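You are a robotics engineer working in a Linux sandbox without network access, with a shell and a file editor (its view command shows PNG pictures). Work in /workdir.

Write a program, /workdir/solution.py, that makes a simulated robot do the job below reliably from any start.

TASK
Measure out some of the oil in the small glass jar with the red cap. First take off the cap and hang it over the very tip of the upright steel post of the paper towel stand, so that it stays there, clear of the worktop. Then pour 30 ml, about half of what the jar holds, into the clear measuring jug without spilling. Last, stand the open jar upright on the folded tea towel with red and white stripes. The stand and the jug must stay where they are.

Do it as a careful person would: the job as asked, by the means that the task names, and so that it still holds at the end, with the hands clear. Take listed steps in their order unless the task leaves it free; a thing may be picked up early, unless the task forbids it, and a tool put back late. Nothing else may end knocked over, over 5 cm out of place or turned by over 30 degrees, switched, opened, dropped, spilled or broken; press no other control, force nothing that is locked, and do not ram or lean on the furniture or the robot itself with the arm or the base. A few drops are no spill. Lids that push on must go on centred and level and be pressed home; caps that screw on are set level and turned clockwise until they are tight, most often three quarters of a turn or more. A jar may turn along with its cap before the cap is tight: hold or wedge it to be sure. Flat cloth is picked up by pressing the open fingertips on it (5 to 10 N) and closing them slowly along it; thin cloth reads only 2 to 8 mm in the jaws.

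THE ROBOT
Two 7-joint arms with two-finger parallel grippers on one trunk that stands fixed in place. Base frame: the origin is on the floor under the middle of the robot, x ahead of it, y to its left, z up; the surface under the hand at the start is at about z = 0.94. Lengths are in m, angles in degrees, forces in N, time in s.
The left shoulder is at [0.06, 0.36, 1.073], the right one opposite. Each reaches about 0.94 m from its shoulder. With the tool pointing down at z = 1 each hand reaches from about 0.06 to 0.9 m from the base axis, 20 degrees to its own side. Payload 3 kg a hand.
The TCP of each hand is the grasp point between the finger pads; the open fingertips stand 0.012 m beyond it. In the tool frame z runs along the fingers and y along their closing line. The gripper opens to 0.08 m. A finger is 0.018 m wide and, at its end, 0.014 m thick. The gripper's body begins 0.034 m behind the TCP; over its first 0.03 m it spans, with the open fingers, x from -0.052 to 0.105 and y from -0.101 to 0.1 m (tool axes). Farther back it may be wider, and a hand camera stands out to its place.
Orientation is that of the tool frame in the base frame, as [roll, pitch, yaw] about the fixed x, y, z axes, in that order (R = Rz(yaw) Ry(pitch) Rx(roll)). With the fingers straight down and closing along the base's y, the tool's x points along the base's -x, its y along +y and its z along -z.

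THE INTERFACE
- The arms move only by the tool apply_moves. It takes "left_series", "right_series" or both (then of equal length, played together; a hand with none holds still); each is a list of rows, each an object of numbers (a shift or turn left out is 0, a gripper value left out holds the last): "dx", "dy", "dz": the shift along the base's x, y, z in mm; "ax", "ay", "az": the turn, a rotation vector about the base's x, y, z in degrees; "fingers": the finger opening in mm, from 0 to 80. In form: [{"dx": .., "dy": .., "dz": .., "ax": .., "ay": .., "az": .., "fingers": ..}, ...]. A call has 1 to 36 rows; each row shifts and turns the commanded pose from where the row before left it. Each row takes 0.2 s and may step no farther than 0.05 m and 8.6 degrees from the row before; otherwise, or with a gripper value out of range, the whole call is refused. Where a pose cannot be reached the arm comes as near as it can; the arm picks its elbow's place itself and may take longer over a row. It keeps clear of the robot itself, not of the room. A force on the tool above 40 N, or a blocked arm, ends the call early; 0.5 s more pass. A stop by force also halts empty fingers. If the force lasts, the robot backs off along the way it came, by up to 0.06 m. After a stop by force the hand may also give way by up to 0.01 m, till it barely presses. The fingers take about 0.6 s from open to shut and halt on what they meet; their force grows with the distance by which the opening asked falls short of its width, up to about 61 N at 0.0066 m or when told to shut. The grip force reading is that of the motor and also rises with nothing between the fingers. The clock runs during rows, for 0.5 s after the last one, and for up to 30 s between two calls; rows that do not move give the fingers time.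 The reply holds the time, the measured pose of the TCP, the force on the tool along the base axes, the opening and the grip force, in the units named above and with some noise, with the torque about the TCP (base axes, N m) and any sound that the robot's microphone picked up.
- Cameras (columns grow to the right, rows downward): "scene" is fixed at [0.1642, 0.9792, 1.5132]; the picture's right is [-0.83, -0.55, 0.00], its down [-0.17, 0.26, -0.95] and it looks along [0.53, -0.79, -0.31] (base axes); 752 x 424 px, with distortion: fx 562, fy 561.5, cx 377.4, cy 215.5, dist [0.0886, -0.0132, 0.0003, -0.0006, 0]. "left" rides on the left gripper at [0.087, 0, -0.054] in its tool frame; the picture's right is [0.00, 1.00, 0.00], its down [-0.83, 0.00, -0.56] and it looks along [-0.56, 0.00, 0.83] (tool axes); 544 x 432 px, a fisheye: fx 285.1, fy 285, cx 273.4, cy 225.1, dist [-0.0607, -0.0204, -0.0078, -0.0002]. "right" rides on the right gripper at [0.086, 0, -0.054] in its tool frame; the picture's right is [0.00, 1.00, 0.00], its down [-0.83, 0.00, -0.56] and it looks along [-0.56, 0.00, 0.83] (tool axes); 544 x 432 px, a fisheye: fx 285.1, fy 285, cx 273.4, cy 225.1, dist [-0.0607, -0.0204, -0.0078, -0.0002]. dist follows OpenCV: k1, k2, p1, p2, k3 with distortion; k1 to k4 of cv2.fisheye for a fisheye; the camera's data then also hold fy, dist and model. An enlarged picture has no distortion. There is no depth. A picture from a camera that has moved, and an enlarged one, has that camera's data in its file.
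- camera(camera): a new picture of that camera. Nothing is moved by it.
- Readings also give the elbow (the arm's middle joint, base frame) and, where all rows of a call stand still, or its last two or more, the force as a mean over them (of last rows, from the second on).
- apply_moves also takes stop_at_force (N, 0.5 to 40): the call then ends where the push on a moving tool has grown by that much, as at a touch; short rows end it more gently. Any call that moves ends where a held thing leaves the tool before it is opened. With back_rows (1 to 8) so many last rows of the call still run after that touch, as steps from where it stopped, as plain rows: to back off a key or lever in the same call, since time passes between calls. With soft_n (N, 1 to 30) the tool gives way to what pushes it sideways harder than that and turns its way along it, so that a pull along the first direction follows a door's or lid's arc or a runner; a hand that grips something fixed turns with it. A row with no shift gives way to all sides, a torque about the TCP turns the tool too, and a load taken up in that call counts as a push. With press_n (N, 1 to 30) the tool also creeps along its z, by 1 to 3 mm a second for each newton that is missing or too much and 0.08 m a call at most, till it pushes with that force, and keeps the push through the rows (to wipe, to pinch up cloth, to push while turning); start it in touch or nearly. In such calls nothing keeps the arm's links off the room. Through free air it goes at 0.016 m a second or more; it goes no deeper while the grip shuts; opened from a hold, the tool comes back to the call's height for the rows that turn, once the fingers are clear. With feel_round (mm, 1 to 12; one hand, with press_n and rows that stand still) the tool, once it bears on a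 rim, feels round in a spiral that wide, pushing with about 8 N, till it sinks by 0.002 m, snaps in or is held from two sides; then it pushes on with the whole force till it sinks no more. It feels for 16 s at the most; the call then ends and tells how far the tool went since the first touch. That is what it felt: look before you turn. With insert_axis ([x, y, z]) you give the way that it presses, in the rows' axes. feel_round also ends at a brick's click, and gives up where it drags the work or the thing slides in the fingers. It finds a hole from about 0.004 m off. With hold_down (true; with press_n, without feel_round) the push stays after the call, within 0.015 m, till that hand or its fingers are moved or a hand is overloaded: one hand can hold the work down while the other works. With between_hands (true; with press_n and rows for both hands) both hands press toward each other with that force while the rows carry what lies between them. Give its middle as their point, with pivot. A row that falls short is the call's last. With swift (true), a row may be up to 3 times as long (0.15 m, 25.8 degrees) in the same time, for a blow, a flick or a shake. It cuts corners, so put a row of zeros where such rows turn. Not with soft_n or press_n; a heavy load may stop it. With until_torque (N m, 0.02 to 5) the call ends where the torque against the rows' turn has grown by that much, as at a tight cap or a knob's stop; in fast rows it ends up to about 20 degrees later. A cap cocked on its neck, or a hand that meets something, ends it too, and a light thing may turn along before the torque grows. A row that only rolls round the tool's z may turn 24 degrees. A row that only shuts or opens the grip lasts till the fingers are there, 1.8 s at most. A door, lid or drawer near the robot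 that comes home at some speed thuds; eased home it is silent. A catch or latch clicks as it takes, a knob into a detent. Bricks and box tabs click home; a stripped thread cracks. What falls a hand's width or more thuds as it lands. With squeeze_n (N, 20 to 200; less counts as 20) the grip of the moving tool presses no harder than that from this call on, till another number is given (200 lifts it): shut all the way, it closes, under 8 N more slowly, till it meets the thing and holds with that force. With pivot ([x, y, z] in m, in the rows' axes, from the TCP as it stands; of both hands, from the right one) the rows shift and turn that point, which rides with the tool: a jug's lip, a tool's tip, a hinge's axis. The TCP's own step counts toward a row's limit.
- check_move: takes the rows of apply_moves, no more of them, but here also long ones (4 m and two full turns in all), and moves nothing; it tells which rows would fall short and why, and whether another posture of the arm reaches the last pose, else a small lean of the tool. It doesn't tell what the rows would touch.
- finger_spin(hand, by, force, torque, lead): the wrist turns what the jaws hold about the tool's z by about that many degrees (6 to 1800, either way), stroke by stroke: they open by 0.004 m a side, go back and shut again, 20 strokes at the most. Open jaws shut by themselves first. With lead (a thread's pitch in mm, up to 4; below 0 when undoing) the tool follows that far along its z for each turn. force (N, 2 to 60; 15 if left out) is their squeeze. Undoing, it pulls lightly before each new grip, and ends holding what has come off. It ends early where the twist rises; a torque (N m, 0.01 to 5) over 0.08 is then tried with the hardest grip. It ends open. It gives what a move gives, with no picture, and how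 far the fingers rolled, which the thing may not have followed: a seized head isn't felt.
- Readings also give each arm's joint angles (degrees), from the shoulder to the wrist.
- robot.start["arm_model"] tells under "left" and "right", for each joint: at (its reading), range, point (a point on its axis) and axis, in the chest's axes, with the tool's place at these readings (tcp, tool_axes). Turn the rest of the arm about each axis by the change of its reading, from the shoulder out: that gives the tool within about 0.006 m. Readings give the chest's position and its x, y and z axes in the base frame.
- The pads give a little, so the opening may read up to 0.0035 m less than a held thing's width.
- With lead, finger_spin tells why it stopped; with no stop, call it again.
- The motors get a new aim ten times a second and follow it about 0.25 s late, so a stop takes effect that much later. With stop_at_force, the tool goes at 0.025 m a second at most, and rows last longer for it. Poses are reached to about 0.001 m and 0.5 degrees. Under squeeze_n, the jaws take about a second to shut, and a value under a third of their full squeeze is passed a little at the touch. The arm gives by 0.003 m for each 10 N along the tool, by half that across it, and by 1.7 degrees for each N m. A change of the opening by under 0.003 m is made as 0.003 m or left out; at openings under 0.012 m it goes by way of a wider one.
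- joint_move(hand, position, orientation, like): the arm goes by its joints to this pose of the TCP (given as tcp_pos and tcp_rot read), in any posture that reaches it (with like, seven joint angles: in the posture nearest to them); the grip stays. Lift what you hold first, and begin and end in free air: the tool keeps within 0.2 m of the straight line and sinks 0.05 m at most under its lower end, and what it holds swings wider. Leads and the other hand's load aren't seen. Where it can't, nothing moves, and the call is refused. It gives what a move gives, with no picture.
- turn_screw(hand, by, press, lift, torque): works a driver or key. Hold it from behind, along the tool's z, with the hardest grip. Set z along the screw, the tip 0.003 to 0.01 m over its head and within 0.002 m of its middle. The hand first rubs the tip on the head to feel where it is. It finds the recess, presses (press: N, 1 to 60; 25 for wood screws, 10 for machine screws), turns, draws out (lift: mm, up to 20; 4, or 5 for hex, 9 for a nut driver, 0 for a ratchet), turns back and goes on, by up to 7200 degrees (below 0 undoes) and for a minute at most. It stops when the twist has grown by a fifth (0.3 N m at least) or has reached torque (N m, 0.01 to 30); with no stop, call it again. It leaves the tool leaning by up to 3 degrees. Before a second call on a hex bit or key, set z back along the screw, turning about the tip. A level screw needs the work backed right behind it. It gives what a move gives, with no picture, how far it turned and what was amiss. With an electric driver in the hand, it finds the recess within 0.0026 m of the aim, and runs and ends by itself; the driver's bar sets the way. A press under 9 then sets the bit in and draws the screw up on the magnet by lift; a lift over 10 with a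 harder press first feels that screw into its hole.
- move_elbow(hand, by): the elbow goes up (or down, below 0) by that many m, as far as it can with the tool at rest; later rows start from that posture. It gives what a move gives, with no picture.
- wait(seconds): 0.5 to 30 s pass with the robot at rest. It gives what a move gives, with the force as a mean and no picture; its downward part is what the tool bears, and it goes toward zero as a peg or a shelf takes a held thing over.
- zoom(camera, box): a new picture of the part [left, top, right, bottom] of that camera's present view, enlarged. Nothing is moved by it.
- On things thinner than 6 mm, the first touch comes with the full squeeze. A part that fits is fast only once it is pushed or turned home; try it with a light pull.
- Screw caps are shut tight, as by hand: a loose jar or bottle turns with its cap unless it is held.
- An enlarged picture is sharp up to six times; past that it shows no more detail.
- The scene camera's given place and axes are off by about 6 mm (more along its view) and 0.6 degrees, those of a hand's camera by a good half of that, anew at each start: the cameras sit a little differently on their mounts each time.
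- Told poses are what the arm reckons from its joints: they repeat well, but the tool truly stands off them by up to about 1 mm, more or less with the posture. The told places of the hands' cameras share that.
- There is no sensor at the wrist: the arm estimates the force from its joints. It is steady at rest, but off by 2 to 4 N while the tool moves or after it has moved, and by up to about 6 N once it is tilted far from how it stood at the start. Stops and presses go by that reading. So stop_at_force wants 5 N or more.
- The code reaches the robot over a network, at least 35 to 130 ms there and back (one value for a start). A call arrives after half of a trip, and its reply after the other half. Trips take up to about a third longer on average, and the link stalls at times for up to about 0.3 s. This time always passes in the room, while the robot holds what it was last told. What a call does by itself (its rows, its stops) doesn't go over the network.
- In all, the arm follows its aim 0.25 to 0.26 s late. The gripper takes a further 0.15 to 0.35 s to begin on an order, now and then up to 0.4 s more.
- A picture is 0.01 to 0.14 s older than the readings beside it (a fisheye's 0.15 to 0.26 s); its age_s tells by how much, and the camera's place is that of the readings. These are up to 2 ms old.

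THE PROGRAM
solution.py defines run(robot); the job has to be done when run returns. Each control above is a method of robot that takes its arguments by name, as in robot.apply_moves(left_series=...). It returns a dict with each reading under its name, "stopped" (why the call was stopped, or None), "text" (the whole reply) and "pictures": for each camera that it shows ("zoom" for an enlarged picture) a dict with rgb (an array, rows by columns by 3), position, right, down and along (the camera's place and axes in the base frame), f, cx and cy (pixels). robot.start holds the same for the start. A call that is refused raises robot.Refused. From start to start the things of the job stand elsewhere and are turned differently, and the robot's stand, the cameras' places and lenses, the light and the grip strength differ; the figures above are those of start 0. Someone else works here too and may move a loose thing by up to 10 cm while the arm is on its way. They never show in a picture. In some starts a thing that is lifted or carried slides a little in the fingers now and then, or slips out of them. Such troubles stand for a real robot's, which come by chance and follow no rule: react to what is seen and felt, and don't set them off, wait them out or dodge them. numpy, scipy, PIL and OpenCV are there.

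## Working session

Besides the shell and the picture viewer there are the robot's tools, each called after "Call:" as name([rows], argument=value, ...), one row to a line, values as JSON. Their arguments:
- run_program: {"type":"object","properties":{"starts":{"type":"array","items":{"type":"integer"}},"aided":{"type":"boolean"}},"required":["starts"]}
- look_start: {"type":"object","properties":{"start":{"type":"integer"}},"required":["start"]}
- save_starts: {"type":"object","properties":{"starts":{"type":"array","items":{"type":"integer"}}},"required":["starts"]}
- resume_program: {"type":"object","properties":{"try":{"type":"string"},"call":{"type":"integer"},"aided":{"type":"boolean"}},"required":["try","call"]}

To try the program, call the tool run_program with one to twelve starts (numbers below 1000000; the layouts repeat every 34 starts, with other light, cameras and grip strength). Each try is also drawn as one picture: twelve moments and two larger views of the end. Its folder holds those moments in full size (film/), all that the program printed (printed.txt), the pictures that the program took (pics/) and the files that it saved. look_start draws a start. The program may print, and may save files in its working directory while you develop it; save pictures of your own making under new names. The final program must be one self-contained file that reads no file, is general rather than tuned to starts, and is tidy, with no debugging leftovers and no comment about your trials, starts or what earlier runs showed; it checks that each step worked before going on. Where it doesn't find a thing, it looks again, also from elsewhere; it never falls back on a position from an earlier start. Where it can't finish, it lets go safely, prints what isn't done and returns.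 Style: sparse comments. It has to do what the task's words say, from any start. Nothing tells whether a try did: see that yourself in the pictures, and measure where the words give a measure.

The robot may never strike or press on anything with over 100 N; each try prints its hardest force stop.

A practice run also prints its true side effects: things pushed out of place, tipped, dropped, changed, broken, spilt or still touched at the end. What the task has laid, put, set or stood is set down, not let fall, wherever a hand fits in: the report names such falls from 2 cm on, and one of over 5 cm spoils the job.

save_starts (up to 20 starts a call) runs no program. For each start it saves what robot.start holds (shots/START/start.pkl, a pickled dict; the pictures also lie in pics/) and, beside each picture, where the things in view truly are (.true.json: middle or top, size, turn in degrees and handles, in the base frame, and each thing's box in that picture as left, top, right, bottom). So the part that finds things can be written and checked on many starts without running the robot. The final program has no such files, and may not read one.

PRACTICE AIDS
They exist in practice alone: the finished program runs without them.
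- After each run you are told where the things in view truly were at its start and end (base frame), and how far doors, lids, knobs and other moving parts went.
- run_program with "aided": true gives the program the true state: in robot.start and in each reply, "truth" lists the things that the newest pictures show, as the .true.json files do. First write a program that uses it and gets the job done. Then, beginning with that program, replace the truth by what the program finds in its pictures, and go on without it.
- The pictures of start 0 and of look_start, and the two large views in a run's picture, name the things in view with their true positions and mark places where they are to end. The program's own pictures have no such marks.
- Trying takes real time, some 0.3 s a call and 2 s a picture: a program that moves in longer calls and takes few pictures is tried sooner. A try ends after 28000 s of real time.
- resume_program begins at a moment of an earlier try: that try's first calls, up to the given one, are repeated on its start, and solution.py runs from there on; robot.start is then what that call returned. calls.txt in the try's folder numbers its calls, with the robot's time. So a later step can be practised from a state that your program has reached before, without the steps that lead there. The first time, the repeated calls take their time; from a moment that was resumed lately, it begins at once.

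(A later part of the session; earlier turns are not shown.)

```bash
cd /workdir && cat src/i_job.py
```

```text
# ---------------------------------------------------------------- the job

WANTED = 30.0
ML_PER_METRE = 1e6 * np.pi * OIL_RADIUS ** 2
# The height of the oil that stays in the jar when it is held at a tilt for five seconds.
KEPT_LEVELS, KEPT_AT_TILT = [0.008, 0.016, 0.022, 0.028, 0.0417, 0.066], [96, 91, 88, 85, 80, 71]
STATION = np.array([0.40, 0.0, 1.265])      # the jar's foot, where both hands work on it
GRIP_HEIGHT = {"left": 0.042, "right": 0.02}
BODY_TOP, NECK_GRIP, CAP_GRIP = 0.08, 0.099, 0.01


class Job(Hands):
    """Each step can be begun again from whatever a failed try has left."""

    def __init__(self, robot):
        super().__init__(robot)
        self.capper, self.holder = "right", "left"
        self.label_turned, self.opened, self.seated, self.full = False, False, True, None

    def prepare(self):
        """The right hand sees to the cap, unless the post is beyond it."""
        self.survey()
        self.home = self.cap - CAP_TOP * UP
        for hand, pitch in itertools.product(("right", "left"), (35, 22)):
            if self.choose(hand, self.hang_options(hand, pitch), ("post", "alone"), seeds=60):
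                self.capper, self.holder, self.hang_pitch = hand, OTHER[hand], pitch
                return
        raise Trouble("the post is out of reach")

    def bearer(self):
        for hand, load in self.held.items():
            if load.name == "jar":
                return hand
        raise Missing("the jar is no longer in a hand")

    def stand_by(self, hand):
        """Wait beside the station, looking at it."""
        options = []
        for swing in (0, -10, 10):
            axes = tool_axes(INWARD[hand] + swing, 0)
            place = STATION + GRIP_HEIGHT[hand] * UP
            options.append((abs(swing) / 20, [(place - 0.12 * axes[:, 2], axes), (place, axes)]))
        self.reach(hand, options, ("hand",))

    def show_jar(self, hand):
        """Hold the jar upright at the station, with the fingers pointing inward."""
        axes = righting(self.told[hand][1] @ self.held[hand].axis) @ self.told[hand][1]
        axes = turn(UP, INWARD[hand] - azimuth_of(axes[:, 2])) @ axes
        place = STATION - axes @ self.held[hand].base
        if gap(self.told[hand], (place, axes))[0] > 0.02:
            self.reach(hand, [(0, [(place - 0.05 * axes[:, 2], axes), (place, axes)])], ("hand",))
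        self.slide(hand, (place, axes))

    def sight_jar(self, hand):
        """Look at the open jar, which may have slid down in the other hand. Gives its foot and the picture."""
        foot = self.base(OTHER[hand])
        for size in (0.14, 0.2):
            picture = self.look(hand, foot + 0.055 * UP, size)
            seen, fit = fit_ring(picture, foot)
            if fit > 0.48:
                self.hold(OTHER[hand], "jar", np.r_[foot[:2], seen[2]])
                return seen, picture
        return None, None

    def take_jar(self, hand, height, radius):
        foot = self.base(OTHER[hand])
        place = foot + height * UP + 0.002 * self.told[hand][1][:, 2]
        if not self.approach(hand, place) or not self.shut_on(hand, radius):
            raise Trouble(f"the {hand} hand could not take the jar")
        self.hold(hand, "jar", foot)
        self.let_go(OTHER[hand])

    def pass_jar(self, hand, height=None):
        """This hand takes the jar by its body, if the other has it."""
        if self.bearer() == hand:
            return
        self.back_off(hand, 0.05)
        self.show_jar(OTHER[hand])
        self.stand_by(hand)
        self.sight_jar(hand)
        free = [h for h in np.arange(0.016, 0.067, 0.001) if abs(h - self.grip_height(OTHER[hand])) > 0.0235]
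        self.take_jar(hand, min(free, key=lambda h: abs(h - (height or GRIP_HEIGHT[hand]))), JAR_RADIUS)
        self.back_off(OTHER[hand])

    # ------------------------------------------------------------ opening the jar

    def open_jar(self):
        if not self.held:
            self.pick_jar()
        if not self.label_turned:
            if self.held[self.bearer()].axis[2] > -0.75:
                self.take_by_cap()
            self.give_to_holder()
        self.unscrew()

    def pick_jar(self):
        hand, self.label_turned = self.capper, False
        self.park(self.holder)
        for _ in range(4):
            if self.last_seen is not None:
                self.find_jar([], hand, self.last_seen)
            if self.jar_axis[2] < 0.5:
                self.find_jar([], hand, self.cap - 0.05 * self.jar_axis)
            self.last_seen = self.cap
            if self.jar_axis[2] < 0.5:
                return self.pick_lying_jar()
            if self.grip_from_above():
                self.hold(hand, "jar", self.cap - CAP_TOP * UP)
                del self.columns["jar"]
                self.shift(hand, 0.02 * UP, step=0.004)
                return self.shift(hand, 0.06 * UP)
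        raise Trouble("the jar could not be picked up")

    def grip_from_above(self):
        hand = self.capper
        place, facing, options = self.cap - CAP_GRIP * UP, self.facing(hand, self.cap), []
        for pitch, swing, side in itertools.product((90, 70, 55), range(-140, 141, 20), (-90, 90)):
            first, axes = tool_axes(facing + swing + side, pitch), tool_axes(facing + swing, pitch)
            options.append(((90 - pitch) / 20 + (abs(swing) + abs(swing + side)) / 300,
                            [(place - 0.08 * first[:, 2], first), (place - 0.08 * axes[:, 2], axes), (place, axes)]))
        _, second, _ = self.reach(hand, options, ("jar",))
        if not self.centre_cap(hand, second) or not self.approach(hand, self.cap - CAP_GRIP * UP):
            return False
        top = self.see_cap(hand, self.cap, SHUT_CAP, 0.006 * LEVEL, 0.5)
        if top is not None and np.linalg.norm(top - self.cap) < 0.005 and self.shut_on(hand, CAP_RADIUS):
            return True
        self.let_go(hand)
        self.slide(hand, second)
        return False

    def pick_lying_jar(self):
        way = self.jar_axis
        foot = self.cap - CAP_TOP * way
        grips = [(rank / 3 + abs(pitch - 90) / 15 + roll / 90, foot + height * way,
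                  tool_axes(azimuth_of(way), pitch) @ turn(UP, roll))
                 for rank, height in enumerate((0.06, 0.02, 0.097)) for pitch in (90, 110, 70, 122, 58)
                 for roll in (0, 180)]
        self.take_fallen(self.capper, "jar", foot, way, grips)

    def take_by_cap(self):
        """Change a grip from the side for one from above, whose jaws set the jar upright the other way too."""
        self.pass_jar(self.holder, 0.052 if self.grip_height(self.bearer()) < 0.04 else 0.025)
        self.hold(self.capper, "jar", self.grip_cap(CAP_GRIP, (-90, 90), 0) - CAP_TOP * UP)
        self.let_go(self.holder)
        self.back_off(self.holder)

    def grip_cap(self, depth, swings, twist):
        """Shut the jaws on the cap of the jar in the other hand, from above and with room to twist. Gives its top."""
        hand = self.capper
        top = self.base(self.holder) + CAP_TOP * UP
        self.back_off(hand, 0.04)
        options = [(abs(swing) / 300, [(top + height * UP, tool_axes(INWARD[hand] + swing + roll, 90))
                                       for height, roll in ((0.035, 0), (-depth, 0), (-depth, twist))])
                   for swing in swings]
        self.reach(hand, options, ("hand",))
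        top = self.see_cap(hand, top, SHUT_CAP, np.diag([0.012, 0.012, 0.016]))
        if top is None or not self.approach(hand, top - depth * UP) or not self.shut_on(hand, CAP_RADIUS):
            raise Trouble("the cap could not be gripped")
        self.hold(self.holder, "jar", top - CAP_TOP * UP)
        return top

    def present(self, swings):
        """Bring the jar, held by its cap, to the station."""
        hand = self.capper
        options, now = [], self.told[hand][1]
        for penalty, swing in swings:
            axes = turn(UP, swing) @ righting(now @ self.held[hand].axis) @ now
            place = STATION - axes @ self.held[hand].base
            options.append((penalty, [(place, axes), (place - 0.04 * axes[:, 2], axes)]))
        self.reach(hand, options)

    def hanging_foot(self):
        """The foot of the jar that hangs by its cap, which may have slid down in the fingers."""
        hand = self.capper
        top = self.see_cap(hand, self.base(hand) + (CAP_TOP - 0.004) * UP, SHUT_CAP, [0.012 * UP], 0.25)
        if top is not None:
            self.hold(hand, "jar", top - CAP_TOP * UP)
        return self.base(hand)

    def give_to_holder(self):
        """The label is turned to the left hand's side, so that the right camera will see the oil."""
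        hand = self.holder
        inward = INWARD[self.capper] + 90 - azimuth_of(self.told[self.capper][1][:, 1])
        self.present([(abs(swing) / 100, inward + swing) for swing in range(-180, 180, 30)])
        for tolerance in (20, 30, 45, 181):
            self.stand_by(hand)
            foot = self.hanging_foot()
            label, seen, shown = fit_label(self.look(hand, foot + 0.055 * UP, 0.13), foot)
            wrong = (INWARD["right"] - label + 180) % 360 - 180
            if abs(wrong) < tolerance:
                break
            self.present([(abs(swing) / 20, wrong + swing) for swing in range(-45, 46, 15)])
        if shown > 0.5:
            self.lens_shift[hand] += (foot - seen) @ self.told[hand][1]
        self.take_jar(hand, GRIP_HEIGHT[hand], JAR_RADIUS)
        self.label_turned = True

    def unscrew(self):
        """The cap is left resting loose on the jar, to be taken again from the side."""
        hand = self.capper
        self.grip_cap(0.005, range(-180, 180, 30), 90)
        place, axes = self.told[hand]
        self.slide(hand, (place, turn(UP, 70) @ axes), swing=4)
        for _ in range(4):
            self.call("finger_spin", hand=hand, by=-720, lead=-3, force=GENTLE)
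            self.told[hand] = self.pose(hand)
            if self.shut_on(hand, CAP_RADIUS, GENTLE) and not self.feel(hand, 0.012 * UP, 14):
                break
        else:
            raise Trouble("the cap did not come off")
        self.opened = True
        self.feel(hand, -0.03 * UP, 6)
        self.let_go(hand, 70)
        self.back_off(hand, 0.06)

    # ------------------------------------------------------------ hanging up the cap

    def hang(self):
        """A cap that has fallen goes back on the jar first, where it can be turned over and gripped anew."""
        hand = self.capper
        self.bearer()
        for _ in range(5):
            if hand in self.held:
                self.rest_cap()
            if not self.take_cap(self.hang_pitch if self.seated else 0):
                self.fetch_cap()
            elif self.seated:
                return self.hang_cap()
            else:
                self.see_held_cap(hand)
                self.hold(hand, "cap", self.base(hand) + CAP_HEIGHT * UP, -UP)
        raise Trouble("the cap could not be gripped the right way up")

    def take_cap(self, pitch):
        """Take the loose cap off the jar from the side. False if it is not there."""
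        hand = self.capper
        self.show_jar(self.holder)
        top = self.base(self.holder) + (LOOSE_CAP_TOP if self.seated else JAR_HEIGHT + CAP_HEIGHT) * UP
        now = azimuth_of(self.told[hand][1][:, 1]) - 90
        self.reach(hand, [(abs(swing) / 100, [(top + 0.055 * UP, tool_axes(now + swing, 90))])
                          for swing in range(-180, 180, 30)], ("hand",))
        top = self.see_cap(hand, top, RESTING_CAP if self.seated else LOOSE_CAP, np.diag([0.008, 0.008, 0.016]), 0.65)
        if top is None:
            return False
        options = []
        for swing in (0, -20, 20, -40, 40):
            axes, place = tool_axes(INWARD[hand] + swing, pitch), top - 0.007 * UP
            options.append((abs(swing) / 60, [(place - 0.07 * axes[:, 2], axes), (place, axes),
                                              (place + 0.04 * UP, axes)]))
        axes = self.reach(hand, options, ("hand",))[0][1]
        top = self.see_cap(hand, top, LOOSE_CAP, [0.006 * axes[:, 1], 0.008 * UP])
        if top is None or not self.approach(hand, top - 0.007 * UP) or not self.shut_on(hand, CAP_RADIUS, GENTLE):
            raise Trouble("the loose cap could not be gripped")
        self.hold(hand, "cap", top - CAP_HEIGHT * UP)
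        self.shift(hand, 0.04 * UP, step=0.005)
        self.back_off(hand, 0.06)
        return True

    def fetch_cap(self):
        hand = self.capper
        self.draw_back()
        self.park(self.holder)
        middle, axis = self.search("cap", lambda p: find_cap(p, self.free_places(), "cap"), 0.7, [], hand,
                                   self.last_seen)
        self.last_seen = middle
        facing, standing = self.facing(hand, middle), axis[2] > 0.5
        azimuths = facing + np.arange(-180, 180, 30) if standing else azimuth_of(axis) + np.array([0, 180])
        grips = [(abs(pitch - 90) / 20 - heading(azimuth) @ heading(facing), middle + 0.008 * UP * standing,
                  tool_axes(azimuth, pitch)) for azimuth in azimuths for pitch in (90, 70, 110, 55)]
        self.take_fallen(hand, "cap", middle - CAP_HEIGHT / 2 * axis, axis, grips)
        self.park(hand)

    def rest_cap(self):
        """Set the cap on the jar's mouth. It sinks over the neck only if it is the right way up."""
        hand = self.capper
        self.show_jar(self.holder)
        _, axes = self.carry_over(hand, self.base(self.holder) + JAR_HEIGHT * UP,
                                  self.upright_turns(hand, self.held[hand].axis), ("hand",))
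        self.sight_jar(hand)
        self.see_held_cap(hand)
        mouth = self.base(self.holder) + JAR_HEIGHT * UP
        self.touch_down(hand, (mouth - axes @ self.held[hand].base, axes))
        on_rim = self.told[hand]
        if self.base(hand)[2] > mouth[2] - 0.006:
            self.call("apply_moves", **{hand + "_series": [{}, {}]}, press_n=8, feel_round=5, insert_axis=[0, 0, -1])
            self.told[hand] = self.pose(hand)
        self.seated = self.base(hand)[2] <= mouth[2] - 0.006
        if not self.seated:
            self.slide(hand, on_rim)
        self.let_go(hand, 70)
        self.back_off(hand, 0.06)

    def across_loop(self, azimuth):
        return 0 if self.loop is None else abs(np.sin(np.radians(azimuth - self.loop)))

    def hang_options(self, hand, pitch):
        """The cap balances best if the jaws, which centre it, close across the loop's plane."""
        options, tip = [], self.tip
        for swing in range(-75, 76, 15):
            azimuth = self.facing(hand, tip) + swing
            axes, back = tool_axes(azimuth, pitch), tip + 0.03 * UP - 0.06 * heading(azimuth)
            places = [back + 0.035 * axes[:, 1], back, back - 0.035 * axes[:, 1], tip + 0.025 * UP,
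                      tip - 0.007 * UP, tip - 0.007 * UP - 0.07 * axes[:, 2]]
            options.append((abs(swing) / 100 + 2 * self.across_loop(azimuth) ** 2, [(p, axes) for p in places]))
        return options

    def balance_cap(self):
        """Lower the cap until it bears on the tip with its very middle."""
        hand, borne = self.capper, False
        for _ in range(6):
            if not self.see_legs(hand) and not borne:
                raise Trouble("the post was not seen under the cap")
            off = (self.tip - self.base(hand)) * [1, 1, 0]
            if borne and abs(off @ heading(self.loop + 90)) < 0.0003:
                break
            self.shift(hand, off + 0.006 * borne * UP)
            met = self.feel(hand, (self.tip[2] - 0.024 - self.base(hand)[2]) * UP, 6)
            borne = met and self.base(hand)[2] < self.tip[2] - 0.011
            if not borne:
                self.shift(hand, (self.tip[2] + 0.014 - self.base(hand)[2]) * UP)
                self.see_held_cap(hand)
        if not borne:
            raise Trouble("the cap did not go over the tip")

    def hang_cap(self):
        hand = self.capper
        for _ in range(5):
            first_look = self.loop is None
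            poses = self.reach(hand, self.hang_options(hand, self.hang_pitch), ("post",))
            if not self.see_post(hand, poses[:3]):
                self.find_post([], hand, self.tip)
            elif not first_look or self.across_loop(azimuth_of(poses[0][1][:, 2])) < 0.6:
                break
        else:
            raise Trouble("the tip of the post was not seen")
        self.see_held_cap(hand)
        self.shift(hand, self.tip + 0.014 * UP - self.base(hand))
        self.balance_cap()
        self.let_go(hand, 60)
        self.last_seen = self.tip
        self.back_off(hand, 0.07)
        if not self.cap_hangs(hand):
            raise Trouble("the cap did not stay on the post")
        self.grip(hand, 80)

    # ------------------------------------------------------------ pouring

    def pour(self):
        """Pour a little short, measure, and top up."""
        self.pass_jar("left")
        level = self.measure_oil(0.05 if self.full is None else self.full - 0.012)
        self.full = self.full or level
        goal, bias, spare = self.full - WANTED / ML_PER_METRE, 0.0, 0.005
        for _ in range(6):
            if (level - goal) * ML_PER_METRE < 1.5:
                break
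            if self.grip_height("left") > 0.056:
                self.pass_jar("right")
                self.pass_jar("left")
            tilt = np.interp(goal + spare, KEPT_LEVELS, KEPT_AT_TILT) + bias
            self.tip_jar(tilt)
            level = self.measure_oil(goal + spare)
            bias, spare = tilt - np.interp(level, KEPT_LEVELS, KEPT_AT_TILT), 0.0003
        poured = (self.full - level) * ML_PER_METRE
        if abs(poured - WANTED) > 3:
            raise Trouble(f"{poured:.0f} ml were poured")
        print(f"Poured {poured:.1f} ml.")

    def measure_oil(self, expected):
        """The height of the oil in the jar, seen by the right camera from just below it."""
        self.show_jar("left")
        for swing in (0, 0, -20, 20):
            foot, options = self.base("left"), []
            for aside in (0, -10, 10):
                azimuth = INWARD["right"] + swing + aside
                eye = foot + (expected - 0.012) * UP - 0.17 * heading(azimuth)
                options.append((abs(aside) / 20, [(eye - tool_axes(azimuth, 34) @ LENS, tool_axes(azimuth, 34))]))
            self.reach("right", options)
            self.call("wait", seconds=1.5)
            seen, picture = self.sight_jar("right")
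            if seen is None:
                continue
            level, fit = fit_level(picture, seen, expected - 0.016, min(expected + 0.02, 0.068))
            if fit > 0.12:
                if 0.003 < seen[2] + level - picture["position"][2] < 0.024:
                    return level
                expected = level
        raise Trouble("the oil's level was not seen")

    def pour_pose(self, azimuth, tilt, away=0.0):
        """The left hand's pose that has the jar's lip over the jug and all of the jar above the rim."""
        _, foot, axis = self.held["left"]
        axes = tool_axes(azimuth, tilt)
        lip = foot + JAR_HEIGHT * axis + NECK_RADIUS * np.cross([0, 1, 0], axis)
        height = 0.019 + JAR_HEIGHT * max(0, np.cos(np.radians(tilt))) + away
        return self.jug - (0.008 + away / 3) * heading(azimuth) + height * UP - axes @ lip, axes

    def tip_jar(self, tilt):
        """Hold the jar over the jug at this tilt, once the jug has been seen to be there."""
        self.back_off("left", 0.05)
        for attempt in range(3):
            facing = self.facing("left", self.jug)
            options = [(abs(swing + 45) / 200,
                        [self.pour_pose(facing + swing, t, away)
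                         for t, away in ((25, 0.1), (55, 0.13), (55, 0), (75, 0), (95, 0))])
                       for swing in range(-120, 121, 15)]
            hover, high, low, _, _ = self.reach("left", options, ("jug",))
            self.slide("left", high)
            if attempt == 2 or self.jug_stayed("left"):
                break
            self.slide("left", hover)
            self.find_jug([], "left", self.jug)
        azimuth = azimuth_of(hover[1][:, 2])
        self.slide("left", low)
        if not self.play("left", [self.pour_pose(azimuth, t) for t in np.linspace(55, tilt, int(tilt / 1.5) - 35)]):
            self.call("wait", seconds=5)
        self.slide("left", low, swing=4)
        self.slide("left", hover)

    # ------------------------------------------------------------ standing the jar

    def stand(self):
        if self.grip_height(self.bearer()) < BODY_TOP:
            self.pass_jar("right")
            self.take_neck(self.towel_pitch())
        self.stand_jar()

    def towel_pitch(self):
        plans = [(self.choose("left", self.towel_options(pitch), ("worktop",)), pitch) for pitch in (50, 42, 60)]
        plans = [(best[0] + abs(pitch - 50) / 30, pitch) for best, pitch in plans if best is not None]
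        if not plans:
            raise Trouble("the towel is out of reach")
        return min(plans)[1]

    def take_neck(self, pitch):
        """The left hand takes the jar by its top, slanting, so that it can come down to the worktop."""
        self.show_jar("right")
        place, options = self.base("right") + NECK_GRIP * UP, []
        for swing in (0, -20, 20, -40, 40):
            axes = tool_axes(INWARD["left"] + swing, pitch)
            options.append((abs(swing) / 60, [(place - 0.07 * axes[:, 2], axes), (place, axes)]))
        self.reach("left", options, ("hand",))
        self.sight_jar("left")
        self.take_jar("left", NECK_GRIP, NECK_RADIUS if self.opened else CAP_RADIUS)
        self.back_off("right", 0.12)

    def towel_options(self, pitch):
        options = []
        facing = self.facing("left", self.towel)
        for along, across in itertools.product((0, 0.015, 0.03, 0.045, 0.06), (0, -0.025, 0.025)):
            shift = across * heading(facing + 90) - along * heading(facing)
            if (np.abs(shift @ self.towel_axes)[:2] > TOWEL_HALF - JAR_RADIUS - 0.01).any():
                continue
            for swing in (0, -15, 15, -30, 30, -45, 45):
                axes, place = tool_axes(facing + swing, pitch), self.towel + shift + NECK_GRIP * UP
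                places = [place + 0.16 * UP - 0.1 * heading(facing + swing), place + 0.11 * UP, place,
                          place - 0.035 * axes[:, 2], place - 0.035 * axes[:, 2] + 0.08 * UP]
                options.append((30 * np.linalg.norm(shift) + abs(swing) / 200, [(p, axes) for p in places]))
        return options

    def stand_jar(self):
        pitch = np.degrees(np.arcsin(-self.held["left"].axis[2]))
        for attempt in range(3):
            _, above, down, _, _ = self.reach("left", self.towel_options(pitch), ("worktop",))
            if attempt == 2 or self.towel_stayed("left"):
                break
            self.find_towel([], "left", self.towel)
        self.slide("left", above)
        self.touch_down("left", down)
        foot = np.r_[self.base("left")[:2], self.towel[2]]
        self.let_go("left", 60)
        self.back_off("left", 0.035)
        self.shift("left", 0.04 * UP)
        picture = self.look("left", foot + 0.06 * UP, 0.14)
        self.shift("left", 0.06 * UP)
        if fit_label(picture, foot)[2] < 0.25 and fit_ring(picture, foot)[1] < 0.35:
            raise Missing("the jar was not seen standing")

    # ------------------------------------------------------------ the whole

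    def lay_cap_down(self):
        hand = self.capper
        if hand in self.held and self.held[hand].name == "cap":
            facing = self.facing(hand, self.home)
            self.set_down(hand, self.home, [(abs(pitch - 90) / 10 + abs(swing) / 200, tool_axes(facing + swing, pitch))
                                            for pitch in (90, 70) for swing in range(-90, 91, 30)])
            self.park(hand)

    def put_jar_back(self):
        if any(load.name == "jar" for load in self.held.values()):
            if self.grip_height(self.bearer()) < BODY_TOP:
                self.pass_jar("right")
                self.take_neck(60)
            hand = self.bearer()
            self.set_down(hand, self.home, self.upright_turns(hand, self.held[hand].axis))

    def attempt(self, task, step):
        for _ in range(4):
            try:
                step()
                return True
            except Trouble as trouble:
                reason = trouble
            self.draw_back()
            if isinstance(reason, Missing):
                break
        print(f"Not done: {task} ({reason}).")
        return False

    def run(self):
        if self.attempt("finding the things", self.prepare) and self.attempt("taking off the cap", self.open_jar):
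            self.attempt("hanging the cap on the post", self.hang)
            self.attempt("putting the cap down", self.lay_cap_down)
            self.attempt("pouring 30 ml into the jug", self.pour)
            self.attempt("standing the jar on the towel", self.stand)
        else:
            print("Not done: hanging up the cap, pouring the oil, standing the jar on the towel.")
        self.attempt("putting the jar down", self.put_jar_back)
```

```bash
cd /workdir && cat src/a_geom.py src/b_arm.py src/c_cam.py src/d_plan.py src/e_rig.py
```

```text
"""Uncap the oil jar, hang the cap on the post, pour 30 ml into the jug, stand the jar on the towel."""
import collections
import contextlib
import itertools
import warnings

import cv2
import numpy as np
from scipy import ndimage, optimize
from scipy.sparse import csgraph
from scipy.spatial import distance
from scipy.spatial.transform import Rotation

UP = np.array([0.0, 0.0, 1.0])
OTHER = {"left": "right", "right": "left"}


class Trouble(Exception):
    """A step could not be done."""


class Missing(Trouble):
    """A thing is gone, so that another try is of no use."""


# ---------------------------------------------------------------- geometry

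def unit(v):
    v = np.asarray(v, float)
    return v / np.linalg.norm(v, axis=-1, keepdims=True)


def heading(azimuth):
    a = np.radians(azimuth)
    return np.stack([np.cos(a), np.sin(a), 0 * a], -1)


def azimuth_of(v):
    return float(np.degrees(np.arctan2(v[1], v[0])))


def turn(axis, degrees):
    return Rotation.from_rotvec(unit(axis) * np.radians(degrees)).as_matrix()


def righting(axis):
    """The least turn that brings a direction upright."""
    return turn(np.cross(axis, UP) + [1e-9, 0, 0], np.degrees(np.arccos(np.clip(axis[2], -1, 1))))


def tool_axes(azimuth, pitch):
    """Fingers pointing along azimuth and pitched down, closing level, camera on the lower side."""
    z = heading(azimuth) * np.cos(np.radians(pitch)) - UP * np.sin(np.radians(pitch))
    y = heading(azimuth + 90)
    return np.column_stack([np.cross(y, z), y, z])


def between(a, b, share):
    """The pose that lies a share of the way from pose a to pose b."""
    w = Rotation.from_matrix(b[1] @ a[1].T).as_rotvec()
    return a[0] + share * (b[0] - a[0]), Rotation.from_rotvec(share * w).as_matrix() @ a[1]


def gap(a, b):
    """Distance in m and angle in degrees between two poses."""
    return np.linalg.norm(b[0] - a[0]), np.degrees(Rotation.from_matrix(b[1] @ a[1].T).magnitude())


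# ---------------------------------------------------------------- arm model

STRAIGHT_UP = np.radians([0, 0, 0, 0, 0, 180, 0])
# Link number, centre from the shoulder with the arm straight up, radius.
LINK_BALLS = np.array([
    [2, 0, 0, .12, .06], [2, 0, 0, .17, .06],
    [3, 0, 0, .22, .06], [3, .03, .02, .27, .058], [3, .083, .06, .316, .056], [3, .083, .01, .316, .056],
    [4, .083, -.06, .316, .056], [4, .03, -.015, .37, .058], [4, 0, 0, .42, .06],
    [5, 0, 0, .47, .058], [5, 0, .04, .52, .05], [5, 0, .075, .57, .038], [5, 0, .085, .63, .04],
    [5, 0, .082, .7, .05], [5, 0, .035, .7, .054],
    [6, 0, -.005, .7, .05], [6, .045, 0, .69, .05], [6, .088, 0, .735, .046], [6, .088, 0, .69, .048]])
# Centre in the tool frame and radius; the last four are the fingers.
HAND_BALLS = np.array(
    [[0, y, z, .027] for y in (-.078, -.04, 0, .04, .078) for z in (-.056, -.08)]
    + [[0, 0, -.125, .047], [0, 0, -.16, .047], [0, .062, -.122, .028], [0, -.062, -.122, .028],
       [-.036, 0, -.058, .025], [.09, 0, -.057, .02], [.06, 0, -.078, .013],
       [0, .047, 0, .013], [0, -.047, 0, .013], [0, .053, -.02, .016], [0, -.053, -.02, .016]])


class Arm:
    """Kinematics of one arm; every method takes a stack of postures in radians."""

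    def __init__(self, start, hand):
        model = start["arm_model"][hand]
        axes, origin = np.array(start["chest axes"]).T, np.array(start["chest position"])
        self.limits = np.radians(model["range"]).T
        self.at = np.radians(model["at"])
        self.points = np.array(model["point"]) @ axes.T + origin
        self.axes = unit(np.array(model["axis"]) @ axes.T)
        self.tcp = axes @ model["tcp"] + origin
        self.tool = Rotation.from_matrix(axes @ np.array(model["tool_axes"]).T).as_matrix()
        self.shoulder = self.points[0]
        R, t = self.links(STRAIGHT_UP)
        link = LINK_BALLS[:, 0].astype(int)
        centres = np.einsum("sji,sj->si", R[0, link], LINK_BALLS[:, 1:4] + self.shoulder - t[0, link])
        self.ball_link = np.r_[link, np.full(len(HAND_BALLS), 7)]
        self.ball_at = np.vstack([centres, HAND_BALLS[:, :3] @ self.tool.T + self.tcp])
        self.radii = np.r_[LINK_BALLS[:, 4], HAND_BALLS[:, 3]]

    def links(self, q):
        q = np.atleast_2d(q)
        R, t = [np.tile(np.eye(3), (len(q), 1, 1))], [np.zeros((len(q), 3))]
        for point, axis, angle in zip(self.points, self.axes, (q - self.at).T):
            K = np.cross(np.eye(3), axis)
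            r = np.eye(3) + np.sin(angle)[:, None, None] * K + (1 - np.cos(angle))[:, None, None] * (K @ K)
            t.append(t[-1] + np.einsum("nij,nj->ni", R[-1], point - r @ point))
            R.append(R[-1] @ r)
        return np.stack(R, 1), np.stack(t, 1)

    def pose(self, q):
        R, t = self.links(q)
        return R[:, 7] @ self.tcp + t[:, 7], R[:, 7] @ self.tool

    def balls(self, q):
        R, t = self.links(q)
        return np.einsum("nsij,sj->nsi", R[:, self.ball_link], self.ball_at) + t[:, self.ball_link]

    def solve(self, pose, seeds, steps=60):
        """The postures nearest to the seeds that give the pose, and which of them truly do."""
        q = np.array(np.atleast_2d(seeds), float)
        low, high = self.limits[0] + 0.05, self.limits[1] - 0.05
        for _ in range(steps):
            R, t = self.links(q)
            tcp = R[:, 7] @ self.tcp + t[:, 7]
            twist = Rotation.from_matrix(pose[1] @ (R[:, 7] @ self.tool).transpose(0, 2, 1)).as_rotvec()
            miss = np.hstack([pose[0] - tcp, 0.3 * twist])
            good = np.linalg.norm(miss, axis=1) < 3e-4
            if good.all():
                break
            axes = np.einsum("nkij,kj->nki", R[:, :7], self.axes)
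            points = np.einsum("nkij,kj->nki", R[:, :7], self.points) + t[:, :7]
            J = np.concatenate([np.cross(axes, tcp[:, None] - points), 0.3 * axes], axis=2)
            step = (J @ np.linalg.solve(J.transpose(0, 2, 1) @ J + 2e-4 * np.eye(6), miss[..., None]))[..., 0]
            step *= np.minimum(1, 0.35 / (np.abs(step).max(1, keepdims=True) + 1e-9))
            q = np.clip(q + step * ~good[:, None], low, high)
        return q, good

    def follow(self, q, poses):
        """The postures along straight moves through the poses, and which of the runs get through."""
        q = np.atleast_2d(q)
        last = tuple(x[0] for x in self.pose(q[:1]))
        path, good = [q], np.ones(len(q), bool)
        for pose in poses:
            distance, angle = gap(last, pose)
            count = int(max(distance / 0.025, angle / 8)) + 1
            for share in np.arange(1, count + 1) / count:
                q, reached = self.solve(between(last, pose, share), q, steps=10)
                good &= reached
                path.append(q)
            last = pose
        return np.stack(path, 1), good

    def slack(self, q):
        """How far the nearest joint is from its limit."""
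        return np.minimum(q - self.limits[0], self.limits[1] - q).min(-1)


# ---------------------------------------------------------------- pictures

def project(picture, points):
    """Pixel places of points; those behind the camera fall far outside."""
    d = np.asarray(points, float) - picture["position"]
    x, y, z = d @ picture["right"], d @ picture["down"], d @ picture["along"]
    k = picture.get("dist")
    if picture.get("model") == "fisheye":
        r = np.hypot(x, y) + 1e-12
        t = np.arctan2(r, z)
        seen = t < 1.15
        scale = t * np.polyval([k[3], k[2], k[1], k[0], 1], t * t) / r
    else:
        seen = z > 0.5 * np.hypot(x, y) if k is not None else z > 1e-3
        scale = 1 / np.maximum(z, 1e-3)
        if k is not None:
            scale = scale * np.polyval([k[4], k[1], k[0], 1], (x * x + y * y) * scale ** 2)
    u = picture["cx"] + picture["f"] * x * scale
    v = picture["cy"] + picture.get("fy", picture["f"]) * y * scale
    return np.where(seen[..., None], np.stack([u, v], -1), -1e4)


def sample(picture, points, image=None):
    """Colours at a two-dimensional array of points, nan where the picture shows nothing."""
    image = picture["rgb"] if image is None else image
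    uv = project(picture, points).astype(np.float32)
    return cv2.remap(image.astype(np.float32), uv[..., 0], uv[..., 1], cv2.INTER_LINEAR,
                     borderValue=(np.nan,) * 4)


def level_grid(centre, half, step, z):
    """Points of a level square; rows run along x and columns along y."""
    ticks = np.arange(-round(half / step), round(half / step) + 1) * step
    x, y = np.meshgrid(centre[0] + ticks, centre[1] + ticks, indexing="ij")
    return np.dstack([x, y, np.full_like(x, z)])


def unhidden(picture, image):
    """The image with nan where the robot, its load or the lens's rim is in the way."""
    hidden = np.zeros(image.shape, np.uint8)
    for centre, radius in zip(*picture["balls"]):
        span = np.linalg.norm(centre - picture["position"])
        u, v = project(picture, centre)
        if span > 1.2 * radius and u > -1e3:
            cv2.circle(hidden, (int(u), int(v)), int(picture["f"] * np.arcsin(radius / span)), 1, -1)
    rows, columns = np.indices(image.shape)
    hidden[np.hypot(columns - picture["cx"], rows - picture["cy"]) > 0.93 * picture["f"]] = 1
    return np.where(hidden, np.nan, image)

# ---------------------------------------------------------------- planning

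WORKTOP = 0.94
# The island's furniture, from the worktop's front corner: x range, y range, top.
FURNITURE = np.array([[0.495, 1.10, -3.0, 0.105, 1.14],     # raised bar
                      [0.055, 0.39, -0.84, -0.39, 1.08],    # dish rack
                      [0.000, 0.50, -3.0, -0.84, 1.35]])    # pots and tap
MAST = (-0.05, 0.0, 0.045, 1.7)
LEAST_ROOM = 0.008
GOOD_ROOM = 0.04
LEAST_UPRIGHT = np.cos(np.radians(35))
ELBOW_UP = np.radians([15, -15, 0])


class Planner:
    """Chooses postures and paths that keep clear of the room and of the other arm."""

    def __init__(self, start):
        self.arms = {hand: Arm(start, hand) for hand in OTHER}
        self.q = {hand: np.radians(start[hand + "_joint angles"]) for hand in OTHER}
        self.load = {hand: np.zeros((0, 4)) for hand in OTHER}
        self.island = None
        self.columns = {"mast": [MAST]}      # name: rows of x, y, radius, top
        self.random = np.random.default_rng(1)

    def balls(self, hand, q):
        arm, load = self.arms[hand], self.load[hand]
        tcp, axes = arm.pose(q)
        held = tcp[:, None] + np.einsum("nij,sj->nsi", axes, load[:, :3])
        return np.hstack([arm.balls(q), held]), np.r_[arm.radii, load[:, 3]]

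    def room(self, hand, q, meeting=()):
        """The least clearance of each posture. What is named in meeting may touch fingers and load."""
        arm = self.arms[hand]
        at, radii = self.balls(hand, q)
        body = slice(0, len(arm.radii) - 4)
        z = at[..., 2]

        def least(name, distance):
            return (distance - radii)[:, body if name in meeting else slice(None)].min(1)

        def outside(*excess):
            excess = np.stack(excess)
            return np.linalg.norm(np.maximum(excess, 0), axis=0) + np.minimum(excess.max(0), 0)

        found = [least("worktop", z - WORKTOP)]
        if self.island is not None:
            x, y = np.moveaxis((at - self.island[0]) @ self.island[1], -1, 0)[:2]
            found += [least("furniture", outside(np.maximum(x0 - x, x - x1), np.maximum(y0 - y, y - y1), z - top))
                      for x0, x1, y0, y1, top in FURNITURE]
        for name, columns in self.columns.items():
            found += [least(name, outside(np.hypot(at[..., 0] - x, at[..., 1] - y) - radius, z - top))
                      for x, y, radius, top in columns]
        if "alone" not in meeting:
            others, other_radii = self.balls(OTHER[hand], self.q[OTHER[hand]])
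            if "hand" in meeting:
                others, other_radii = others[:, body], other_radii[body]
            apart = distance.cdist(at.reshape(-1, 3), others[0]) - other_radii
            found.append(least("hand", apart.min(1).reshape(z.shape)))
        trunk = arm.shoulder - np.outer([0, 0.1, 0.2], UP)
        far = np.r_[arm.ball_link, np.full(len(self.load[hand]), 7)] >= 6
        own = np.concatenate([at[:, :3], np.broadcast_to(trunk, (len(at), 3, 3))], axis=1)
        apart = np.linalg.norm(at[:, far, None] - own[:, None], axis=-1) - radii[far, None] - 0.075
        return np.min(found + [apart.min((1, 2))], axis=0)

    def seeds(self, hand, count):
        arm = self.arms[hand]
        spread = self.random.uniform(-1, 1, (count, 7)) * np.radians([70, 45, 70, 45, 120, 50, 150])
        return np.vstack([self.q[hand], spread + np.radians([20, 0, 0, 90, 0, 60, -45])]).clip(*arm.limits)

    def choose(self, hand, options, meeting=(), seeds=24):
        """Of (penalty, poses) options, the best one and the posture to begin its straight moves in."""
        arm, best = self.arms[hand], None
        for index in sorted(range(len(options)), key=lambda i: options[i][0]):
            penalty, poses = options[index]
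            if best is not None and penalty >= best[0]:
                break
            if max(np.linalg.norm(p - arm.shoulder) for p, _ in poses) > 0.945:
                continue
            q, good = arm.solve(poses[-1], self.seeds(hand, seeds), steps=40)
            q = q[good & (q[:, 3] > np.radians(36))]
            if len(q):
                q = q[self.room(hand, q, meeting) > LEAST_ROOM]
            if not len(q):
                continue
            path, good = arm.follow(q, poses[-2::-1])
            room = self.room(hand, path.reshape(-1, 7), meeting).reshape(path.shape[:2]).min(1)
            good &= (room > LEAST_ROOM) & (path[..., 3].min(1) > np.radians(36))
            cost = (penalty + 3 * np.maximum(0, 1 - room / GOOD_ROOM) ** 2
                    + 2 * np.maximum(0, 1 - arm.slack(path).min(1) / 0.3) ** 2
                    + 0.15 * np.linalg.norm(path[:, -1] - self.q[hand], axis=1)
                    + 0.25 * np.square(path[:, -1, :3] - ELBOW_UP).sum(1))
            for i in np.flatnonzero(good):
                if best is None or cost[i] < best[0]:
                    best = (cost[i], index, path[i, -1], room[i])
        return best

    def route(self, hand, goal, upright=None):
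        """Postures that lead to the goal by straight moves of the joints, with a load's axis kept upright."""
        ends = np.array([self.q[hand], goal])
        at_ends = self.room(hand, ends) - 0.004

        def rise(q):
            return (self.arms[hand].pose(q)[1] @ upright)[:, 2].min()

        def free(a, b, margin):
            q = np.linspace(a, b, int(np.abs(b - a).max() / 0.04) + 2)
            if upright is not None and rise(q) < min(LEAST_UPRIGHT, rise(ends) - 0.02):
                return False
            need = (at_ends + 0.04 * np.abs(q[:, None] - ends).max(-1)).min(1)
            return (self.room(hand, q) >= np.minimum(margin, need)).all()

        for margin, count in ((0.04, 0), (0.04, 8), (0.025, 20), (0.012, 40)):
            vias = self.vias(hand, ends, upright, count)
            nodes = np.vstack([ends, vias[self.room(hand, vias) > margin]]) if len(vias) else ends
            lengths, checked = distance.cdist(nodes, nodes) + 0.5, set()
            while len(checked) < 300:
                before = csgraph.dijkstra(lengths, indices=0, return_predecessors=True)[1]
                if before[1] < 0:
                    break
                path = [1]
                while path[0]:
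                    path.insert(0, before[path[0]])
                for edge in set(zip(path, path[1:])) - checked:
                    checked.add(edge)
                    if not free(*nodes[list(edge)], margin):
                        lengths[edge] = 0
                        break
                else:
                    return list(nodes[path[1:]])
        return None

    def vias(self, hand, ends, upright, count):
        """Postures between two others, with the hand drawn up and back."""
        arm, found = self.arms[hand], [np.zeros((0, 7))]
        for q in np.repeat(np.linspace(*ends, 5), count, axis=0):
            tcp, axes = (x[0] for x in arm.pose(q))
            if upright is not None:
                axes = righting(axes @ upright) @ axes
            up, back, inward = self.random.uniform(0, 1, 3) ** 2
            tcp = tcp + 0.2 * up * UP - 0.1 * back * axes[:, 2] + 0.25 * inward * (arm.shoulder - tcp)
            pose = tcp + self.random.normal(0, 0.02, 3), turn(UP, self.random.normal(0, 12)) @ axes
            q, good = arm.solve(pose, q + self.random.normal(0, 0.15, (2, 7)), steps=20)
            found.append(q[good][:1])
        return np.vstack(found)
# ---------------------------------------------------------------- driving

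ROW_KEYS = ("dx", "dy", "dz", "ax", "ay", "az")


class Rig(Planner):
    """The robot itself, with the poses it was last told."""

    def __init__(self, robot):
        super().__init__(robot.start)
        self.robot, self.reading, self.at_rest = robot, robot.start, True
        self.told = {hand: self.pose(hand) for hand in OTHER}
        self.missed = {}
        self.upright = {hand: None for hand in OTHER}
        self.lens = {hand: robot.start["pictures"][hand] for hand in OTHER}
        self.lens_pose = dict(self.told)
        self.lens_shift = {hand: np.zeros(3) for hand in OTHER}

    def call(self, name, **arguments):
        try:
            reply = getattr(self.robot, name)(**arguments)
        except self.robot.Refused as refusal:
            raise Trouble(f"{name} was refused: {refusal}")
        if "left_tcp_pos" in reply:
            self.reading = reply
            for hand in OTHER:
                self.q[hand] = np.radians(reply[hand + "_joint angles"])
                self.missed[hand] = gap(self.told[hand], self.pose(hand))
                if self.missed[hand][0] > 0.0014 or self.missed[hand][1] > 1:
                    self.told[hand] = self.pose(hand)
        self.at_rest = name in ("wait", "camera", "zoom")
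        return reply

    def pose(self, hand):
        angles = self.reading[hand + "_tcp_rot"]
        return np.array(self.reading[hand + "_tcp_pos"]), Rotation.from_euler("xyz", angles, True).as_matrix()

    def width(self, hand):
        return self.reading[hand + "_grip_width"]

    def play(self, hand, poses, **options):
        """One row to each pose. Tells why the rows were stopped, if they were."""
        for first in range(0, len(poses), 36):
            rows = []
            for pose in poses[first:first + 36]:
                last, self.told[hand] = self.told[hand], pose
                twist = Rotation.from_matrix(pose[1] @ last[1].T).as_rotvec()
                rows.append(dict(zip(ROW_KEYS, map(float, np.r_[1000 * (pose[0] - last[0]), np.degrees(twist)]))))
            stopped = self.call("apply_moves", **{hand + "_series": rows}, **options)["stopped"]
            if stopped or self.missed[hand][0] > 0.008 or self.missed[hand][1] > 5:
                self.told[hand] = self.pose(hand)
                return stopped or "the pose was not reached"
        return None

    def slide(self, hand, pose, step=0.02, swing=6, **options):
        """An eased straight move that must get through."""
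        distance, angle = gap(self.told[hand], pose)
        ticks = np.linspace(0, 1, int(1.5 * max(distance / step, angle / swing)) + 2)[1:]
        stopped = self.play(hand, [between(self.told[hand], pose, t * t * (3 - 2 * t)) for t in ticks], **options)
        if stopped:
            raise Trouble(f"the {hand} hand was stopped: {stopped}")

    def feel(self, hand, shift, force, step=0.002):
        """A slow straight move. Tells whether it met that force."""
        place, axes = self.told[hand]
        ticks = np.linspace(0, 1, int(np.linalg.norm(shift) / step) + 2)[1:]
        return self.play(hand, [(place + t * shift, axes) for t in ticks], stop_at_force=force) is not None

    def grip(self, hand, millimetres, squeeze=200):
        self.call("apply_moves", **{hand + "_series": [{"fingers": millimetres}, {}, {}, {}]}, squeeze_n=squeeze)
        return self.width(hand)

    def travel(self, hand, goal):
        """Go to a posture by short moves of the joints. False if the arm took another on the way."""
        if np.abs(goal - self.q[hand]).max() < 0.03:
            return True
        route = self.route(hand, goal, self.upright[hand])
        if route is None:
            raise Trouble(f"no free way for the {hand} arm")
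        for last, via in zip([self.q[hand]] + route, route):
            for q in np.linspace(last, via, int(np.abs(via - last).max() / 0.9) + 2)[1:]:
                place, axes = self.told[hand] = tuple(x[0] for x in self.arms[hand].pose(q))
                with warnings.catch_warnings():
                    warnings.simplefilter("ignore")
                    angles = Rotation.from_matrix(axes).as_euler("xyz", degrees=True)
                stopped = self.call("joint_move", hand=hand, position=place.tolist(), orientation=angles.tolist(),
                                    like=np.degrees(q).tolist())["stopped"]
                if stopped:
                    raise Trouble(f"the {hand} arm was stopped: {stopped}")
                if np.abs(self.q[hand] - q).max() > 0.2:
                    return False
        return True

    def reach(self, hand, options, meeting=()):
        """Go to the first pose of the best (penalty, poses) option and return its poses."""
        for _ in range(4):
            best = self.choose(hand, options, meeting) or self.choose(hand, options, meeting, seeds=90)
            if best is None:
                break
            if self.travel(hand, best[2]):
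                poses = options[best[1]][1]
                if np.any(np.array(gap(self.told[hand], poses[0])) > (0.001, 0.5)):
                    self.slide(hand, poses[0])
                return poses
        raise Trouble(f"the {hand} hand cannot reach its work")

    def view(self, hand):
        """The hand camera as it stands now, with the pixels of its first picture."""
        (place, axes), (first_place, first_axes) = self.pose(hand), self.lens_pose[hand]
        view = dict(self.lens[hand])
        for key in ("right", "down", "along"):
            view[key] = axes @ first_axes.T @ view[key]
        view["position"] = place + axes @ first_axes.T @ (view["position"] - first_place)
        return view

    def look(self, hand, at=None, size=0.0):
        """A picture from a hand, enlarged to show a ball of that size if one is given."""
        if not self.at_rest:
            self.call("wait", seconds=0.5)
        if at is None:
            picture = self.call("camera", camera=hand)["pictures"][hand]
        else:
            view = self.view(hand)
            height, width = view["rgb"].shape[:2]
            half = np.clip(view["f"] * size / 2 / np.linalg.norm(at - view["position"]), 45, height / 2 - 1)
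            u, v = np.clip(project(view, at), half, [width - half, height - half])
            box = [int(u - half), int(v - half), int(u + half), int(v + half)]
            picture = self.call("zoom", camera=hand, box=box)["pictures"]["zoom"]
        return self.framed(hand, picture)

    def framed(self, hand, picture):
        """The picture with its camera's true place, and the balls of the robot that may hide things in it."""
        balls = [self.balls(side, self.q[side]) for side in OTHER]
        return dict(picture, position=picture["position"] + self.pose(hand)[1] @ self.lens_shift[hand],
                    balls=(np.vstack([at[0] for at, _ in balls]), np.hstack([radii for _, radii in balls])))
```

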